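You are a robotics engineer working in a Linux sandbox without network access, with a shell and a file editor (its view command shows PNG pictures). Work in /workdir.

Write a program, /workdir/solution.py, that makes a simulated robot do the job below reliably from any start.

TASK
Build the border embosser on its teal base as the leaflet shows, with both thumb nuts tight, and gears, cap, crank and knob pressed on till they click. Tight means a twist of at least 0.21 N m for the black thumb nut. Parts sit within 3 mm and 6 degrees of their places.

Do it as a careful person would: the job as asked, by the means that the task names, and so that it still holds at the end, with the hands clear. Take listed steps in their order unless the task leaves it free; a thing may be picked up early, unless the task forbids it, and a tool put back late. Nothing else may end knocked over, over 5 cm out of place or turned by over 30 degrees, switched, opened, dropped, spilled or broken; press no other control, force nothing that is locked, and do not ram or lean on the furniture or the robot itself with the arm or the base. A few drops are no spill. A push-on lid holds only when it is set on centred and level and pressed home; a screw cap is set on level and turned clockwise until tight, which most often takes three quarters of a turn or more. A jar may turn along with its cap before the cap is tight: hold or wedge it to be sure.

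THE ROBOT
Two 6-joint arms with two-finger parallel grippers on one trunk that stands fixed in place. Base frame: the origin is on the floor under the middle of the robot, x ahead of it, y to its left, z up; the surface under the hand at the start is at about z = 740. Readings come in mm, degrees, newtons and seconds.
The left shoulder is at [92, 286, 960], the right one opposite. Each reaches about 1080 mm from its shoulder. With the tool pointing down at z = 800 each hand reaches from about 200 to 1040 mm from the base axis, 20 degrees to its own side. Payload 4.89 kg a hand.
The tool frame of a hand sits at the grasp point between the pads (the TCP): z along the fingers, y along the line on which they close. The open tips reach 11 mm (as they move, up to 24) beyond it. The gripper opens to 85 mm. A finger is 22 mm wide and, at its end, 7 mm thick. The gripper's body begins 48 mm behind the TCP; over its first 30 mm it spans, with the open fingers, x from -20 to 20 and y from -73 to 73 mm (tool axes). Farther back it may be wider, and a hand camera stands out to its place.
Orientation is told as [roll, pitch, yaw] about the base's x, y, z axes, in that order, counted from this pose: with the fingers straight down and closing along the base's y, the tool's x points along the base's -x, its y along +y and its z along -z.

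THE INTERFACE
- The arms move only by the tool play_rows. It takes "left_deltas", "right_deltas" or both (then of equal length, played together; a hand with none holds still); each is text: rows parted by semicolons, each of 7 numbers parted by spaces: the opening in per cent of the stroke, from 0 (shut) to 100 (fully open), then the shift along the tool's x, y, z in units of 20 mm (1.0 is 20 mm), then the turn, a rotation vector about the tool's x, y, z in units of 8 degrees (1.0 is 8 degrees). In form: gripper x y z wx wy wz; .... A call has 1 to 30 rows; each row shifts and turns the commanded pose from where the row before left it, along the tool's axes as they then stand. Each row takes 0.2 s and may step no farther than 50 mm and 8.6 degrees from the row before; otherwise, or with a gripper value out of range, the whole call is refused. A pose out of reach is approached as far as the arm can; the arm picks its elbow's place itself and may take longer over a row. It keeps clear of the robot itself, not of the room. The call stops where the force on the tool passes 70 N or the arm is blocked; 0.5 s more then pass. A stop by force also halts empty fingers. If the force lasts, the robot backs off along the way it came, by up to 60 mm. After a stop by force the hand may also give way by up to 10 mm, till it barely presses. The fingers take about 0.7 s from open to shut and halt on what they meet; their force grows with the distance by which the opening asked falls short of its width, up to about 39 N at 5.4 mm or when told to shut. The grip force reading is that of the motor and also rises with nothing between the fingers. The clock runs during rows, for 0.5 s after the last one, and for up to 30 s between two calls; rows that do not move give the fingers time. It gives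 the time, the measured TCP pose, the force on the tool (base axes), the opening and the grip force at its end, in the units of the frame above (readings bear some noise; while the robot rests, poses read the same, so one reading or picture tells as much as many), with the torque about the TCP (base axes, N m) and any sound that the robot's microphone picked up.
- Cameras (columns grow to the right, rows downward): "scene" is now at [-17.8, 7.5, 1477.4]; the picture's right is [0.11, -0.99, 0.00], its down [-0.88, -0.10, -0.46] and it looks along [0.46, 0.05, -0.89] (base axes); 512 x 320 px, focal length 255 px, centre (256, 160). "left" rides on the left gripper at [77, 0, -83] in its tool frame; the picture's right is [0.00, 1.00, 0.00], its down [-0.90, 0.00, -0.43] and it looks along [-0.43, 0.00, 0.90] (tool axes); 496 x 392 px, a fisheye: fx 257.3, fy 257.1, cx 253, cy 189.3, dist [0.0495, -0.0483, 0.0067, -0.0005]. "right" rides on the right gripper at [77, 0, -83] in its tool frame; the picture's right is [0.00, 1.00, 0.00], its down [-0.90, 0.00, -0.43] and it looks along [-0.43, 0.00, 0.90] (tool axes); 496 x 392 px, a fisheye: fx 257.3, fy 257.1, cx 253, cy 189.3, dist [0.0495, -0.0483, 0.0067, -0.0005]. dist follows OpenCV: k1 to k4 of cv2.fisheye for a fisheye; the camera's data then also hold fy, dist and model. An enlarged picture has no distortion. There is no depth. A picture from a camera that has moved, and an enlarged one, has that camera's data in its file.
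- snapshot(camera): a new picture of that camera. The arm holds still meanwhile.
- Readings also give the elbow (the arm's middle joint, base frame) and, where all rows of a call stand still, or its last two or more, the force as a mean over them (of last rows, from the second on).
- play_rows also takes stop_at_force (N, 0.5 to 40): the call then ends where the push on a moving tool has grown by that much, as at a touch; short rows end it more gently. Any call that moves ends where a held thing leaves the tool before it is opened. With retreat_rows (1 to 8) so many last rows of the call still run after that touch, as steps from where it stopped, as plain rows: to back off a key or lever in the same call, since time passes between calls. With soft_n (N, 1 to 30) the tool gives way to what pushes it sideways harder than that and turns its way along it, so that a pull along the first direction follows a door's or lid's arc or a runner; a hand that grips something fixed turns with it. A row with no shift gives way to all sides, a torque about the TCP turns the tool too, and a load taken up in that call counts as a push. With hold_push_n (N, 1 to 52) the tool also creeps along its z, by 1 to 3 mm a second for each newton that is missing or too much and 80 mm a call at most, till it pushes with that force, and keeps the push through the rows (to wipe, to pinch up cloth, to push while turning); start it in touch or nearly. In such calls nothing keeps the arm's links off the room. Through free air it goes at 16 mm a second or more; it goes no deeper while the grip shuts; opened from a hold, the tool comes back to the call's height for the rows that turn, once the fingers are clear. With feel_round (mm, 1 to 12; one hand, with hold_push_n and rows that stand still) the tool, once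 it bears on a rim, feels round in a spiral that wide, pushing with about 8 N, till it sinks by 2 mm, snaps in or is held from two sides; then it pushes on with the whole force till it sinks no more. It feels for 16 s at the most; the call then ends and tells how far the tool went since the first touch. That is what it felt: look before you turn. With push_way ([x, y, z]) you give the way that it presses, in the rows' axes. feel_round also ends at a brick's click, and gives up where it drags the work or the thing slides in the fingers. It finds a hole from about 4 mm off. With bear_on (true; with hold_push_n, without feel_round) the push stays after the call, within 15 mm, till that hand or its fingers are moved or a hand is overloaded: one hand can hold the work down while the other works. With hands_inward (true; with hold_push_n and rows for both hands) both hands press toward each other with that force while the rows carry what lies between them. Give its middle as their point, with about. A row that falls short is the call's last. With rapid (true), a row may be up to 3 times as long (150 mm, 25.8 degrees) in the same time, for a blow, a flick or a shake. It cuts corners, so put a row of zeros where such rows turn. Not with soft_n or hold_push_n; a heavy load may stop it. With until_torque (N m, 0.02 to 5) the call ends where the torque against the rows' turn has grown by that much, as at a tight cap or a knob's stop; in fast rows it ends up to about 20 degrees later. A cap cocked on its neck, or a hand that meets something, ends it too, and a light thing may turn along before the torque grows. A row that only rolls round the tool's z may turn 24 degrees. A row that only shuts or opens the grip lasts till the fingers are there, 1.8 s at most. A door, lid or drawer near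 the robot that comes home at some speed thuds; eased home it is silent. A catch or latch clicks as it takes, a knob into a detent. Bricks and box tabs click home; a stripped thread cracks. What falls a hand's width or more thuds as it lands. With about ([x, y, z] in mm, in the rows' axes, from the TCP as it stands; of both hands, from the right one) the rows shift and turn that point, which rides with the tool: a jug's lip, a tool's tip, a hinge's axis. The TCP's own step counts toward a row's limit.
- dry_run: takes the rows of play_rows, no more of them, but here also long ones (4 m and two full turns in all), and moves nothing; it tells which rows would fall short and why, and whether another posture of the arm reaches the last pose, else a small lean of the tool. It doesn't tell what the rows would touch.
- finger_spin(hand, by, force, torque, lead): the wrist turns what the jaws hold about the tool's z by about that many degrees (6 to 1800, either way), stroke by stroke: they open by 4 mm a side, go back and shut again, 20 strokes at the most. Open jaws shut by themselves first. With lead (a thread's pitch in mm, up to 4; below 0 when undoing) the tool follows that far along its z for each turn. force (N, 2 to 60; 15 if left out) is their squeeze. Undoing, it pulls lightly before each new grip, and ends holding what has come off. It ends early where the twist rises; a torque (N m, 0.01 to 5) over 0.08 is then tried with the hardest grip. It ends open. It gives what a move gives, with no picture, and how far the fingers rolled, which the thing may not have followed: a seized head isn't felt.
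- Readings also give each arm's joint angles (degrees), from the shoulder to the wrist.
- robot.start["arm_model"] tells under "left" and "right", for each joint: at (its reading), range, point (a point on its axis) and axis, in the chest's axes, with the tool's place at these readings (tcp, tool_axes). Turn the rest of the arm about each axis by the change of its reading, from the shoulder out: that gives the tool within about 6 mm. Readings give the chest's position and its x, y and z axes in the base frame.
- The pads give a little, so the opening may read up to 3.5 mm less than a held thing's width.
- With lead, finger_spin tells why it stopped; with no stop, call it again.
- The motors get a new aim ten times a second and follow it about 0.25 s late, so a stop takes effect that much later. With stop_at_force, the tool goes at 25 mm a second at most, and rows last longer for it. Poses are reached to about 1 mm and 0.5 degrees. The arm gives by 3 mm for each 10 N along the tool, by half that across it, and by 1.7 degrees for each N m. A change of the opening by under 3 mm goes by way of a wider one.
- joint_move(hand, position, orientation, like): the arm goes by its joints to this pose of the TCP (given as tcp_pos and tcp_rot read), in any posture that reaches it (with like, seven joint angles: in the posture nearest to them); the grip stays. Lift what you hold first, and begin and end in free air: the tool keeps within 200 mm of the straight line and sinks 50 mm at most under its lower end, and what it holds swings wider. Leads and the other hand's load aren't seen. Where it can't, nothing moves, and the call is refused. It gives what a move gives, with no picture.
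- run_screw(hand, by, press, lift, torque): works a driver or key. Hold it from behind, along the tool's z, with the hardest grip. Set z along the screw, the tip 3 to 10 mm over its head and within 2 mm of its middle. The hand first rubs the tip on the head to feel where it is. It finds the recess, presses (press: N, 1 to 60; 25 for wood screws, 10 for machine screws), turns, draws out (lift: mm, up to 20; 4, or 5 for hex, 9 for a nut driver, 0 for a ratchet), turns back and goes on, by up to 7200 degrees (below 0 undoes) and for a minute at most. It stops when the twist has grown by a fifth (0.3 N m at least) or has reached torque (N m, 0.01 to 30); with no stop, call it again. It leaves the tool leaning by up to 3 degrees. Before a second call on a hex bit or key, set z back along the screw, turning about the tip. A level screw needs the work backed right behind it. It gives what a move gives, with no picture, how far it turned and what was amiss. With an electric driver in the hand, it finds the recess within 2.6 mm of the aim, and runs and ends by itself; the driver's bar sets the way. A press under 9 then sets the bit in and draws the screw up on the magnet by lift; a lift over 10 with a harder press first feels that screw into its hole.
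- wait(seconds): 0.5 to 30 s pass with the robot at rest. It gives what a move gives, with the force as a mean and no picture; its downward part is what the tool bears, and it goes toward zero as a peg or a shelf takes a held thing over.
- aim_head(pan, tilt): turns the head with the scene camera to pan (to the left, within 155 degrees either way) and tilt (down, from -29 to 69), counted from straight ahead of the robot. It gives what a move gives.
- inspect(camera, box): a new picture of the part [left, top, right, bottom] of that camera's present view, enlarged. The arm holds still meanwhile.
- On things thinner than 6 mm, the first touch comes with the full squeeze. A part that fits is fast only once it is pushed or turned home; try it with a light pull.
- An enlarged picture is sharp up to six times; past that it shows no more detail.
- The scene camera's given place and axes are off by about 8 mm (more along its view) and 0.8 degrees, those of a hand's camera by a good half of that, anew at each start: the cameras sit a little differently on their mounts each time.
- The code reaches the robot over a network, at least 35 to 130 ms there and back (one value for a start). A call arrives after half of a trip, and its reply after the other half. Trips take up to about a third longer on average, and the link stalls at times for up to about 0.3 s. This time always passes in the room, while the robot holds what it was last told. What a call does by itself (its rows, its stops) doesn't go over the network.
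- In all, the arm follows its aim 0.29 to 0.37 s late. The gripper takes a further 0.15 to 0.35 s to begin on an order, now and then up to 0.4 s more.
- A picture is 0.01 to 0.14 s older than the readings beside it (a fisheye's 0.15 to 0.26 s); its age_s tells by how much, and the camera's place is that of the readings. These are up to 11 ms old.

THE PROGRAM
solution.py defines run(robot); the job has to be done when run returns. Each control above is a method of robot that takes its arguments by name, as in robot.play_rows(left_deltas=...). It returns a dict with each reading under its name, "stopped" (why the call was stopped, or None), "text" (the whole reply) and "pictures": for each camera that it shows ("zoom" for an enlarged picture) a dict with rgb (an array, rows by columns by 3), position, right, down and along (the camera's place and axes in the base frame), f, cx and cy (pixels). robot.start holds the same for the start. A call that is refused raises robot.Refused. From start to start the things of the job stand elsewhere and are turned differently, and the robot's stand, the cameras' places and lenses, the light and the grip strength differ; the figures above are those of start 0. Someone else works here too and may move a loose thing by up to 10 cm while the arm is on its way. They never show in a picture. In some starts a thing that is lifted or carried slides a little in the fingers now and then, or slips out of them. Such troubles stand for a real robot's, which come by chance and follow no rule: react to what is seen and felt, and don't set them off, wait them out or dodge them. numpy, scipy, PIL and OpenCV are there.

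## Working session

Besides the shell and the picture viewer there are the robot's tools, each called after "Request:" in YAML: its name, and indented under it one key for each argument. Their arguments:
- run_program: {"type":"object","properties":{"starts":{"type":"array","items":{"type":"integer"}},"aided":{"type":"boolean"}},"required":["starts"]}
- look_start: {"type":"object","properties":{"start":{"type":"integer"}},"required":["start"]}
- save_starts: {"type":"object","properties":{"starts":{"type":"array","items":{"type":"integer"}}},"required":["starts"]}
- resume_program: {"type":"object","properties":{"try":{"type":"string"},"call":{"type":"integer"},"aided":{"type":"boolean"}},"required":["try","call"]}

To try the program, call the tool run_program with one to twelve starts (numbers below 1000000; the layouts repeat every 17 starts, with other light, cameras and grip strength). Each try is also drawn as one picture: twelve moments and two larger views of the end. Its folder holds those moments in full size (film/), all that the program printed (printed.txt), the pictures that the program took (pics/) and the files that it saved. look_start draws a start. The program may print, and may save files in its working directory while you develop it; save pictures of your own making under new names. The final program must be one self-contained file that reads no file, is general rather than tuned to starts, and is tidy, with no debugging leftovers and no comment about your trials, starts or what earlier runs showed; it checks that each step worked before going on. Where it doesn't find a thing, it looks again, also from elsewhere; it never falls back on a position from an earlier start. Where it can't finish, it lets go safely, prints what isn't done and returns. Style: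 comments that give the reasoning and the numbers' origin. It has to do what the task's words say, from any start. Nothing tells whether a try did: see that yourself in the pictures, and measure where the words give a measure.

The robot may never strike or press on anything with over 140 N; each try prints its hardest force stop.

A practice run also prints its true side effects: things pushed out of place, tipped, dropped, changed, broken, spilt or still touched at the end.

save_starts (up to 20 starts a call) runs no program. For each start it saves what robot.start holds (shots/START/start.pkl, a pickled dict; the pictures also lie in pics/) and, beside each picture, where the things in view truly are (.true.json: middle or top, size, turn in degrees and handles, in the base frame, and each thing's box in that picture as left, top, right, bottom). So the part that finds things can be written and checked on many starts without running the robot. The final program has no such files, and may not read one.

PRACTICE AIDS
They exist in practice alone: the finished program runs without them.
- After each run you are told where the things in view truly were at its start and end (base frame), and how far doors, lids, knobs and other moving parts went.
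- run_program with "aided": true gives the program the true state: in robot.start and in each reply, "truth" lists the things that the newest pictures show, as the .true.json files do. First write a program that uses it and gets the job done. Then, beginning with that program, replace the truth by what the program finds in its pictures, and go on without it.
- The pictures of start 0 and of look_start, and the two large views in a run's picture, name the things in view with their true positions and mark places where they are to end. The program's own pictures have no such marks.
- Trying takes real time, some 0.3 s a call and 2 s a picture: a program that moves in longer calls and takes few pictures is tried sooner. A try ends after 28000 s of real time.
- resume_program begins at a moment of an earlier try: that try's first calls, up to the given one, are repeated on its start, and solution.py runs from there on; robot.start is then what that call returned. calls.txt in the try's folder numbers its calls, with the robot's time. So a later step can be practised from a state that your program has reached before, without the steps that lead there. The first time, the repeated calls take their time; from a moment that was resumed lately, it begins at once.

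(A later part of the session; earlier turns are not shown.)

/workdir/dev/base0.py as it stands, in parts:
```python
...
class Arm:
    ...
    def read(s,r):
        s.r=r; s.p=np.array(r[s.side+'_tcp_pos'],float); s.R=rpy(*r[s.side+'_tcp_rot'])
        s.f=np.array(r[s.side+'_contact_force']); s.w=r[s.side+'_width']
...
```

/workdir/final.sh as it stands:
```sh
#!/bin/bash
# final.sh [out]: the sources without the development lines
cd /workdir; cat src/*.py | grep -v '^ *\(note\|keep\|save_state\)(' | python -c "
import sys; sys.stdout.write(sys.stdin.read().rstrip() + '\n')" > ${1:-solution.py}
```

Request:
run_program:
  starts: [177,3,4,7,8,9,10,11]

```text
start 177: the program ran to its end; ended at 883 s after 589 calls; force stops 0; side effects: none; picture: runs/040_start177/film.png
truly, at the start (base frame, mm): bronze bush middle [251.0, 36.0, 747.0], turned 105.0 degrees; bronze bush middle [273.0, 118.0, 747.0], turned -24.0 degrees; bronze bush middle [561.0, 296.0, 748.0], turned -26.0 degrees; bronze bush middle [406.0, -324.0, 747.0], turned -175.0 degrees; brass pattern roller middle [496.0, 154.0, 806.0], turned 143.0 degrees; black pressure roller middle [251.0, -193.0, 791.0], turned 113.0 degrees; white strip guide middle [413.0, 380.0, 764.0], turned 123.0 degrees; spacer tube middle [379.0, 324.0, 777.0], turned 76.0 degrees; white strip guide middle [253.0, 2.0, 746.0], turned -102.0 degrees; spacer tube middle [550.0, -134.0, 777.0], turned -36.0 degrees; teal bridge plate middle [347.0, 30.0, 764.0], turned -90.0 degrees; black thumb nut middle [274.0, 219.0, 754.0], turned 88.0 degrees; black thumb nut middle [562.0, 79.0, 751.0], turned -56.0 degrees; orange gear middle [253.0, -99.0, 748.0], turned -145.0 degrees; yellow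 gear middle [335.0, 387.0, 748.0], turned -85.0 degrees; black spindle cap middle [455.0, 265.0, 757.0], turned 172.0 degrees
truly, at the end (base frame, mm): bronze bush middle [476.0, 46.0, 827.0], turned 123.0 degrees; bronze bush middle [477.0, 46.0, 765.0], turned -67.0 degrees; bronze bush middle [477.0, 15.0, 827.0], turned -45.0 degrees; bronze bush middle [477.0, 15.0, 765.0], turned -78.0 degrees; brass pattern roller middle [476.0, 46.0, 814.0], turned 129.0 degrees; black pressure roller middle [477.0, 15.0, 810.0], turned 158.0 degrees; white strip guide middle [510.0, 31.0, 782.0], turned 90.0 degrees; spacer tube middle [476.0, 100.0, 793.0], turned 16.0 degrees; white strip guide middle [444.0, 31.0, 782.0], turned 90.0 degrees; spacer tube middle [477.0, -40.0, 793.0], turned -6.0 degrees; teal bridge plate middle [477.0, 30.0, 824.0], turned -90.0 degrees; black thumb nut middle [274.0, 219.0, 754.0], turned 88.0 degrees; black thumb nut middle [562.0, 79.0, 751.0], turned -56.0 degrees; orange gear middle [253.0, -99.0, 748.0], turned -145.0 degrees; yellow gear middle [335.0, 387.0, 748.0], turned -85.0 degrees; black spindle cap middle [455.0, 265.0, 757.0], turned 172.0 degrees

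start 3: the program ran to its end; ended at 807 s after 537 calls; force stops 0; side effects: none; picture: runs/040_start3/film.png
truly, at the start (base frame, mm): bronze bush middle [549.0, 341.0, 758.0], turned 81.0 degrees; bronze bush middle [467.0, -278.0, 747.0], turned -93.0 degrees; bronze bush middle [282.0, 280.0, 750.0], turned 116.0 degrees; bronze bush middle [350.0, -215.0, 758.0], turned -73.0 degrees; brass pattern roller middle [561.0, 278.0, 795.0], turned 41.0 degrees; black pressure roller middle [451.0, -134.0, 802.0], turned -116.0 degrees; white strip guide middle [340.0, 446.0, 764.0], turned -156.0 degrees; spacer tube middle [386.0, 398.0, 777.0], turned -156.0 degrees; white strip guide middle [261.0, 20.0, 764.0], turned 30.0 degrees; spacer tube middle [460.0, -39.0, 777.0], turned 177.0 degrees; teal bridge plate middle [347.0, 80.0, 764.0], turned -90.0 degrees; black thumb nut middle [342.0, -107.0, 760.0], turned -148.0 degrees; black thumb nut middle [562.0, 45.0, 751.0], turned -102.0 degrees; orange gear middle [261.0, -51.0, 748.0], turned 7.0 degrees; yellow gear middle [271.0, 370.0, 748.0], turned -38.0 degrees; black spindle cap middle [250.0, 210.0, 746.0], turned 43.0 degrees
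truly, at the end (base frame, mm): bronze bush middle [477.0, 64.0, 765.0], turned 34.0 degrees; bronze bush middle [282.0, 280.0, 750.0], turned 116.0 degrees; bronze bush middle [350.0, -215.0, 758.0], turned -73.0 degrees; brass pattern roller middle [477.0, 96.0, 814.0], turned 6.0 degrees; black pressure roller middle [477.0, 64.0, 810.0], turned -56.0 degrees; white strip guide middle [444.0, 80.0, 782.0], turned 90.0 degrees; spacer tube middle [477.0, 10.0, 793.0], turned 130.0 degrees; white strip guide middle [510.0, 80.0, 782.0], turned 90.0 degrees; spacer tube middle [477.0, 150.0, 793.0], turned 177.0 degrees; teal bridge plate middle [477.0, 79.0, 824.0], turned -90.0 degrees; black thumb nut middle [342.0, -107.0, 760.0], turned -148.0 degrees; black thumb nut middle [562.0, 45.0, 751.0], turned -102.0 degrees; orange gear middle [261.0, -51.0, 748.0], turned 7.0 degrees; yellow gear middle [271.0, 370.0, 748.0], turned -38.0 degrees; black spindle cap middle [250.0, 210.0, 746.0], turned 43.0 degrees; silver crank middle [276.0, 121.0, 759.0], turned -47.0 degrees

start 4: the program ran to its end; ended at 894 s after 586 calls; force stops 0; side effects: none; picture: runs/040_start4/film.png
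truly, at the start (base frame, mm): bronze bush middle [643.0, 314.0, 747.0], turned 129.0 degrees; bronze bush middle [811.0, -371.0, 747.0], turned -18.0 degrees; bronze bush middle [594.0, 338.0, 747.0], turned 61.0 degrees; bronze bush middle [657.0, -243.0, 758.0], turned 38.0 degrees; brass pattern roller middle [509.0, 241.0, 795.0], turned 113.0 degrees; black pressure roller middle [592.0, -240.0, 802.0], turned -30.0 degrees; white strip guide middle [836.0, 219.0, 764.0], turned 61.0 degrees; spacer tube middle [719.0, 316.0, 766.0], turned 151.0 degrees; white strip guide middle [716.0, -242.0, 775.0], turned 88.0 degrees; spacer tube middle [529.0, -141.0, 766.0], turned 0.0 degrees; teal bridge plate middle [597.0, -20.0, 764.0], turned -90.0 degrees; black thumb nut middle [507.0, -31.0, 749.0], turned 8.0 degrees; black thumb nut middle [797.0, -194.0, 760.0], turned -88.0 degrees; orange gear middle [836.0, -286.0, 748.0], turned 28.0 degrees; yellow gear middle [515.0, 310.0, 748.0], turned -147.0 degrees; black spindle cap middle [853.0, 259.0, 746.0], turned -29.0 degrees
truly, at the end (base frame, mm): bronze bush middle [643.0, 314.0, 747.0], turned 129.0 degrees; bronze bush middle [726.0, -36.0, 765.0], turned 90.0 degrees; bronze bush middle [726.0, -4.0, 765.0], turned 17.0 degrees; bronze bush middle [657.0, -243.0, 758.0], turned 38.0 degrees; brass pattern roller middle [726.0, -4.0, 814.0], turned 83.0 degrees; black pressure roller middle [726.0, -36.0, 810.0], turned 44.0 degrees; white strip guide middle [760.0, -19.0, 782.0], turned 90.0 degrees; spacer tube middle [727.0, 50.0, 793.0], turned 105.0 degrees; white strip guide middle [694.0, -20.0, 782.0], turned 90.0 degrees; spacer tube middle [727.0, -90.0, 793.0], turned 46.0 degrees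; teal bridge plate middle [727.0, -20.0, 824.0], turned -90.0 degrees; black thumb nut middle [507.0, -31.0, 749.0], turned 8.0 degrees; black thumb nut middle [797.0, -194.0, 760.0], turned -88.0 degrees; orange gear middle [836.0, -286.0, 748.0], turned 28.0 degrees; yellow gear middle [515.0, 310.0, 748.0], turned -147.0 degrees; black spindle cap middle [853.0, 259.0, 746.0], turned -29.0 degrees

start 7: the program ran to its end; ended at 886 s after 578 calls; force stops 0; side effects: none; picture: runs/040_start7/film.png
truly, at the start (base frame, mm): bronze bush middle [251.0, 36.0, 747.0], turned 105.0 degrees; bronze bush middle [273.0, 118.0, 747.0], turned -24.0 degrees; bronze bush middle [561.0, 296.0, 748.0], turned -26.0 degrees; bronze bush middle [406.0, -324.0, 747.0], turned -175.0 degrees; brass pattern roller middle [496.0, 154.0, 806.0], turned 143.0 degrees; black pressure roller middle [251.0, -193.0, 791.0], turned 113.0 degrees; white strip guide middle [413.0, 380.0, 764.0], turned 123.0 degrees; spacer tube middle [379.0, 324.0, 777.0], turned 76.0 degrees; white strip guide middle [253.0, 2.0, 746.0], turned -102.0 degrees; spacer tube middle [550.0, -134.0, 777.0], turned -36.0 degrees; teal bridge plate middle [347.0, 30.0, 764.0], turned -90.0 degrees; black thumb nut middle [274.0, 219.0, 754.0], turned 88.0 degrees; black thumb nut middle [562.0, 79.0, 751.0], turned -56.0 degrees; orange gear middle [253.0, -99.0, 748.0], turned -145.0 degrees; yellow gear middle [335.0, 387.0, 748.0], turned -85.0 degrees; black spindle cap middle [455.0, 265.0, 757.0], turned 172.0 degrees
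truly, at the end (base frame, mm): bronze bush middle [251.0, 36.0, 747.0], turned 105.0 degrees; bronze bush middle [477.0, 46.0, 765.0], turned -72.0 degrees; bronze bush middle [561.0, 296.0, 748.0], turned -26.0 degrees; bronze bush middle [477.0, 14.0, 765.0], turned -106.0 degrees; brass pattern roller middle [476.0, 46.0, 814.0], turned 128.0 degrees; black pressure roller middle [477.0, 15.0, 810.0], turned 174.0 degrees; white strip guide middle [510.0, 30.0, 782.0], turned 90.0 degrees; spacer tube middle [477.0, 100.0, 793.0], turned 16.0 degrees; white strip guide middle [444.0, 30.0, 782.0], turned 90.0 degrees; spacer tube middle [477.0, -40.0, 793.0], turned -21.0 degrees; teal bridge plate middle [477.0, 30.0, 824.0], turned -90.0 degrees; black thumb nut middle [274.0, 219.0, 754.0], turned 88.0 degrees; black thumb nut middle [562.0, 79.0, 751.0], turned -56.0 degrees; orange gear middle [253.0, -99.0, 748.0], turned -145.0 degrees; yellow gear middle [335.0, 387.0, 748.0], turned -85.0 degrees; black spindle cap middle [455.0, 265.0, 757.0], turned 172.0 degrees

start 8: the program ran to its end; ended at 1145 s after 733 calls; force stops 0; side effects: none; picture: runs/040_start8/film.png
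truly, at the start (base frame, mm): bronze bush middle [616.0, 174.0, 747.0], turned 34.0 degrees; bronze bush middle [551.0, -256.0, 747.0], turned 4.0 degrees; bronze bush middle [568.0, 430.0, 747.0], turned -111.0 degrees; bronze bush middle [446.0, -167.0, 758.0], turned 89.0 degrees; brass pattern roller middle [427.0, 250.0, 806.0], turned -7.0 degrees; black pressure roller middle [612.0, -34.0, 791.0], turned -154.0 degrees; white strip guide middle [353.0, 195.0, 775.0], turned -100.0 degrees; spacer tube middle [483.0, 258.0, 777.0], turned -100.0 degrees; white strip guide middle [509.0, -312.0, 746.0], turned -157.0 degrees; spacer tube middle [474.0, -274.0, 749.0], turned 166.0 degrees; teal bridge plate middle [397.0, 80.0, 764.0], turned -90.0 degrees; black thumb nut middle [318.0, 376.0, 749.0], turned -70.0 degrees; black thumb nut middle [323.0, -200.0, 749.0], turned -47.0 degrees; orange gear middle [332.0, 132.0, 755.0], turned -14.0 degrees; yellow gear middle [508.0, 207.0, 759.0], turned -96.0 degrees; black spindle cap middle [516.0, 397.0, 757.0], turned 162.0 degrees
truly, at the end (base frame, mm): bronze bush middle [616.0, 174.0, 747.0], turned 34.0 degrees; bronze bush middle [551.0, -256.0, 747.0], turned 4.0 degrees; bronze bush middle [528.0, 96.0, 765.0], turned 134.0 degrees; bronze bush middle [527.0, 64.0, 765.0], turned 178.0 degrees; brass pattern roller middle [528.0, 97.0, 814.0], turned -22.0 degrees; black pressure roller middle [528.0, 64.0, 810.0], turned -109.0 degrees; white strip guide middle [560.0, 80.0, 782.0], turned -90.0 degrees; spacer tube middle [528.0, 150.0, 793.0], turned -150.0 degrees; white strip guide middle [494.0, 80.0, 782.0], turned -90.0 degrees; spacer tube middle [527.0, 10.0, 793.0], turned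 -169.0 degrees; teal bridge plate middle [526.0, 80.0, 824.0], turned -90.0 degrees; black thumb nut middle [318.0, 376.0, 749.0], turned -70.0 degrees; black thumb nut middle [323.0, -200.0, 749.0], turned -47.0 degrees; orange gear middle [331.0, 132.0, 754.0], turned -13.0 degrees; yellow gear middle [508.0, 207.0, 759.0], turned -96.0 degrees; black spindle cap middle [516.0, 397.0, 757.0], turned 162.0 degrees

start 9: the program ran to its end; ended at 1130 s after 686 calls; force stops 0; side effects: none; picture: runs/040_start9/film.png
truly, at the start (base frame, mm): bronze bush middle [297.0, -167.0, 747.0], turned 30.0 degrees; bronze bush middle [590.0, -290.0, 758.0], turned 176.0 degrees; bronze bush middle [350.0, -6.0, 758.0], turned 6.0 degrees; bronze bush middle [467.0, -221.0, 758.0], turned 146.0 degrees; brass pattern roller middle [328.0, 258.0, 795.0], turned 66.0 degrees; black pressure roller middle [614.0, 59.0, 791.0], turned 80.0 degrees; white strip guide middle [430.0, 188.0, 775.0], turned 94.0 degrees; spacer tube middle [627.0, 151.0, 758.0], turned -141.0 degrees; white strip guide middle [435.0, -301.0, 775.0], turned -42.0 degrees; spacer tube middle [631.0, -260.0, 749.0], turned 88.0 degrees; teal bridge plate middle [397.0, -20.0, 764.0], turned -90.0 degrees; black thumb nut middle [321.0, 182.0, 749.0], turned 12.0 degrees; black thumb nut middle [511.0, 133.0, 760.0], turned -121.0 degrees; orange gear middle [317.0, 48.0, 748.0], turned -125.0 degrees; yellow gear middle [538.0, 351.0, 748.0], turned -106.0 degrees; black spindle cap middle [444.0, 276.0, 757.0], turned 100.0 degrees
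truly, at the end (base frame, mm): bronze bush middle [527.0, -4.0, 765.0], turned 45.0 degrees; bronze bush middle [590.0, -290.0, 758.0], turned 176.0 degrees; bronze bush middle [350.0, -6.0, 758.0], turned 6.0 degrees; bronze bush middle [527.0, -36.0, 765.0], turned -128.0 degrees; brass pattern roller middle [527.0, -4.0, 814.0], turned 36.0 degrees; black pressure roller middle [528.0, -36.0, 810.0], turned 20.0 degrees; white strip guide middle [494.0, -20.0, 782.0], turned 90.0 degrees; spacer tube middle [527.0, 50.0, 793.0], turned -77.0 degrees; white strip guide middle [560.0, -20.0, 782.0], turned -90.0 degrees; spacer tube middle [527.0, -89.0, 793.0], turned 70.0 degrees; teal bridge plate middle [528.0, -19.0, 824.0], turned -90.0 degrees; black thumb nut middle [321.0, 182.0, 749.0], turned 12.0 degrees; black thumb nut middle [515.0, 141.0, 760.0], turned -121.0 degrees; orange gear middle [317.0, 48.0, 748.0], turned -125.0 degrees; yellow gear middle [538.0, 351.0, 748.0], turned -106.0 degrees; black spindle cap middle [444.0, 276.0, 757.0], turned 100.0 degrees

start 10: the program ran to its end; ended at 1033 s after 685 calls; force stops 0; side effects: none; picture: runs/040_start10/film.png
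truly, at the start (base frame, mm): bronze bush middle [578.0, 353.0, 747.0], turned -115.0 degrees; bronze bush middle [546.0, 50.0, 747.0], turned -2.0 degrees; bronze bush middle [545.0, 277.0, 747.0], turned -105.0 degrees; bronze bush middle [583.0, -242.0, 748.0], turned -144.0 degrees; brass pattern roller middle [673.0, 210.0, 806.0], turned -141.0 degrees; black pressure roller middle [667.0, -161.0, 802.0], turned -60.0 degrees; white strip guide middle [809.0, 197.0, 775.0], turned 180.0 degrees; spacer tube middle [565.0, 321.0, 749.0], turned 80.0 degrees; white strip guide middle [808.0, -310.0, 764.0], turned -127.0 degrees; spacer tube middle [565.0, -93.0, 749.0], turned 85.0 degrees; teal bridge plate middle [647.0, 30.0, 764.0], turned -90.0 degrees; black thumb nut middle [573.0, -4.0, 749.0], turned -48.0 degrees; black thumb nut middle [869.0, -112.0, 754.0], turned -90.0 degrees; orange gear middle [703.0, -268.0, 759.0], turned -6.0 degrees; yellow gear middle [747.0, 337.0, 759.0], turned 72.0 degrees; black spindle cap middle [679.0, 424.0, 746.0], turned 54.0 degrees
truly, at the end (base frame, mm): bronze bush middle [578.0, 353.0, 747.0], turned -115.0 degrees; bronze bush middle [777.0, 14.0, 765.0], turned 58.0 degrees; bronze bush middle [777.0, 46.0, 765.0], turned 179.0 degrees; bronze bush middle [583.0, -242.0, 748.0], turned -144.0 degrees; brass pattern roller middle [778.0, 46.0, 814.0], turned -155.0 degrees; black pressure roller middle [777.0, 14.0, 810.0], turned 13.0 degrees; white strip guide middle [744.0, 31.0, 782.0], turned 90.0 degrees; spacer tube middle [778.0, -40.0, 793.0], turned 127.0 degrees; white strip guide middle [810.0, 31.0, 782.0], turned -90.0 degrees; spacer tube middle [778.0, 100.0, 793.0], turned 136.0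 degrees; teal bridge plate middle [778.0, 30.0, 824.0], turned -90.0 degrees; black thumb nut middle [573.0, -4.0, 749.0], turned -48.0 degrees; black thumb nut middle [869.0, -112.0, 754.0], turned -90.0 degrees; orange gear middle [703.0, -268.0, 759.0], turned -6.0 degrees; yellow gear middle [747.0, 337.0, 759.0], turned 72.0 degrees; black spindle cap middle [679.0, 424.0, 746.0], turned 54.0 degrees

start 11: the program ran to its end; ended at 2658 s after 1447 calls; force stops 0; side effects: none; picture: runs/040_start11/film.png
truly, at the start (base frame, mm): bronze bush middle [426.0, 48.0, 758.0], turned -59.0 degrees; bronze bush middle [511.0, -201.0, 749.0], turned -78.0 degrees; bronze bush middle [450.0, 92.0, 758.0], turned -104.0 degrees; bronze bush middle [348.0, -289.0, 758.0], turned 109.0 degrees; brass pattern roller middle [285.0, 245.0, 806.0], turned -136.0 degrees; black pressure roller middle [334.0, -401.0, 791.0], turned -132.0 degrees; white strip guide middle [316.0, 99.0, 775.0], turned 42.0 degrees; spacer tube middle [233.0, -64.0, 766.0], turned 24.0 degrees; white strip guide middle [200.0, -297.0, 764.0], turned -47.0 degrees; spacer tube middle [206.0, -146.0, 749.0], turned 95.0 degrees; teal bridge plate middle [297.0, -70.0, 764.0], turned -90.0 degrees; black thumb nut middle [360.0, 272.0, 749.0], turned -103.0 degrees; black thumb nut middle [400.0, -242.0, 760.0], turned -54.0 degrees; orange gear middle [427.0, -364.0, 759.0], turned -146.0 degrees; yellow gear middle [236.0, 101.0, 756.0], turned 178.0 degrees; black spindle cap middle [203.0, -107.0, 746.0], turned 106.0 degrees
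truly, at the end (base frame, mm): bronze bush middle [427.0, -86.0, 765.0], turned -33.0 degrees; bronze bush middle [511.0, -201.0, 749.0], turned -77.0 degrees; bronze bush middle [427.0, -54.0, 765.0], turned -58.0 degrees; bronze bush middle [348.0, -289.0, 758.0], turned 109.0 degrees; brass pattern roller middle [427.0, -53.0, 814.0], turned -168.0 degrees; black pressure roller middle [427.0, -87.0, 810.0], turned -27.0 degrees; white strip guide middle [460.0, -70.0, 782.0], turned 90.0 degrees; spacer tube middle [427.0, 1.0, 793.0], turned 25.0 degrees; white strip guide middle [394.0, -70.0, 782.0], turned 90.0 degrees; spacer tube middle [427.0, -140.0, 793.0], turned 62.0 degrees; teal bridge plate middle [427.0, -70.0, 824.0], turned -90.0 degrees; black thumb nut middle [360.0, 272.0, 749.0], turned -103.0 degrees; black thumb nut middle [400.0, -242.0, 760.0], turned -54.0 degrees; orange gear middle [427.0, -364.0, 759.0], turned -146.0 degrees; yellow gear middle [235.0, 101.0, 756.0], turned 178.0 degrees; black spindle cap middle [203.0, -107.0, 746.0], turned 106.0 degrees
```

```bash
cd /workdir && ./final.sh && python3 dev/lint.py; md5sum solution.py; wc solution.py; awk 'length>100' solution.py | wc -l; grep -n -i -E "note\(|keep\(|debug|truth|open\(|pickle|imwrite|start [0-9]|trial" solution.py | head -20; diff <(cat tmp/final_v1.py) solution.py | head -200
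```

```text
3a45feb3128d3b510f405642971ee0b5  solution.py
  2787  17507 136425 solution.py
0
901c901,902
<     One of its ends may be out of the picture, so it is laid against each end of the patch."""
---
>     One of its ends may be out of the picture, so it is laid against each end of the patch. Across
>     a corner of the base it shows as two patches, so the two largest are also tried as one."""
903a905,907
>     patches = sorted((labels == k for k in range(1, count + 1)), key=np.count_nonzero)
>     ways = list(itertools.product(patches, (0, BOARD_TOP, BRIDGE_START.t[2])))
>     ways += [(patches[-1] | patches[-2], BASE_TOP)] if count > 1 else []
905,906c909,910
<     for patch, level in itertools.product(range(1, count + 1), (0, BOARD_TOP, BRIDGE_START.t[2])):
<         spots = view.on_level(view.grid(2)[labels == patch], level + BRIDGE.shape.height)
---
>     for patch, level in ways:
>         spots = view.on_level(view.grid(2)[patch], level + BRIDGE.shape.height)
948a953,971
> def search_bridge_aloft(views, others):
>     """Looks for the bridge on what is built, where it is teal on teal: at any turn and lean, and
>     at the heights of the base's top, of the guides' sides and of their tops."""
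>     view, guesses = views[0], []
>     spots = np.array(list(itertools.product(spread(-90, 80, 4), spread(-120, 120, 4), [0])))
>     for height, lean, yaw in itertools.product((32, 52, 75), range(-60, 61, 30), range(-90, 90, 6)):
>         R, middles = turn(yaw * Z) @ turn(lean * Y), spots + height * Z
>         guess = Part(BRIDGE, Pose(R, height * Z - R @ BRIDGE.shape.centre))
>         totals = agreement(view, guess, view.project(middles) - view.project(height * Z), 2.5)
>         guess.pose, guess.score = guess.pose.shifted(spots[totals.argmax()]), totals.max()
>         guesses.append(guess)
>     found = sorted(guesses, key=lambda guess: -guess.score)[:24]
>     for reaches in ((9, 6, 4, 4), (6, 4, 2.5, 1.8), (1.8, 1.2, 0.8, 0.6)):
>         found = [fit(part, views, others[1:], FREE, reaches) for part in found]
>         found = sorted(found, key=lambda part: -part.score)[:len(found) // 2]
>     # Sunk into the base, its edges would fit those of the base.
>     return [part for part in found if clearance(part.pose(part.shape.skin)[None], 0, others) > -3]
> 
> 
1569a1593,1603
> def reading_bias(views):
>     """The TCP as it reads, less where the camera's data put it. These data may also set the
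>     camera farther along its line of sight than CAMERA does; that part turns with the tool, and is
>     left to the mount where it stands well out from the estimate's error of about 0.3 mm."""
>     offs = np.array([view.raw(CAMERA.t) - view.picture["position"] for view in views])
>     sights = np.array([view.raw.R @ CAMERA.axis for view in views])
>     varying = sights - sights.mean(0)
>     along = (varying * offs).sum() / ((varying ** 2).sum() + 0.05)
>     return (offs - along * (abs(along) > 0.9) * sights).mean(0)
> 
> 
1572c1606
<     arm.bias = np.mean([v.raw.t + v.raw.R @ CAMERA.t - v.picture["position"] for v, _ in shots], 0)
---
>     arm.bias = reading_bias([view for view, _ in shots])
1754a1789
> BATCH = 100  # hand poses that are checked at once; each takes about half a megabyte
1783a1819,1821
>     if len(tools) > BATCH:
>         return np.concatenate([hand_costs(arm, tools[k:k + BATCH], costs[k:k + BATCH], width, play,
>                                           bodies, rise) for k in range(0, len(tools), BATCH)])
1866,1867c1904,1905
<     ok, _, gap = arm.reachable([Pose(R, spot + 30 * Z) for spot in spots for R in turns])
<     return (ok & (gap > 28)).reshape(len(spots), -1).mean(1)
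---
>     reaches = (arm.reachable([Pose(R, spot + 30 * Z) for R in turns]) for spot in spots)
>     return np.array([(ok & (gap > 28)).mean() for ok, _, gap in reaches])
2603c2641
<         if missing and kind is not BRIDGE and not any(p.sharp > 0.8 for p in found):
---
>         if missing and not any(p.sharp > 0.8 for p in found):
2607c2645,2646
<                 found += search_aloft(kind, group, self.bodies())
---
>                 found += (search_bridge_aloft(group, self.bodies()) if kind is BRIDGE
>                           else search_aloft(kind, group, self.bodies()))Traceback (most recent call last):
  File "/workdir/dev/lint.py", line 2, in <module>
    src=open(sys.argv[1]).read(); T=symtable.symtable(src,'s','exec')
             ~~~~~~~~^^^
IndexError: list index out of range
```

```bash
cd /workdir && python3 dev/lint.py solution.py; cp solution.py tmp/final_v2.py; python3 -c "import ast;ast.parse(open('solution.py').read());print('ok')"; tail -40 solution.py
```

```text
ok
        """Tries a step till it works. A part that two full searches have not found is gone."""
        searches = 0
        for attempt in range(7):
            try:
                for spot in self.free_hands() if attempt else []:
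                    self.look_round(spot)
                if attempt:
                    self.check_base()
                return self.build(seat, attempt > 0)
            except Trouble as trouble:
                print(f"{seat.name}: {trouble}")
                searches += isinstance(trouble, NotFound)
                if searches == 2:
                    break
        raise Trouble(f"the {seat.name} could not be put in")

    def work(self):
        self.get_bearings()
        for seat in SEATS:
            for arm in self.arms:
                arm.misses.clear()
            self.see_through(seat)
            self.built[seat] = Part(seat.kind, seat.pose)

    def leave(self):
        self.free_hands()
        for arm in self.arms:
            park(arm, self.bodies())


def run(robot):
    job = Job(robot)
    # Whatever ends the work, the hands are still emptied and drawn back.
    for step in (job.work, job.leave):
        try:
            step()
        except Exception as trouble:
            print(f"Stopped: {trouble}.")
    missing = [seat.name for seat in SEATS if seat not in job.built]
    print(f"Not done: {', '.join(missing)}." if missing else "The embosser is built.")
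```

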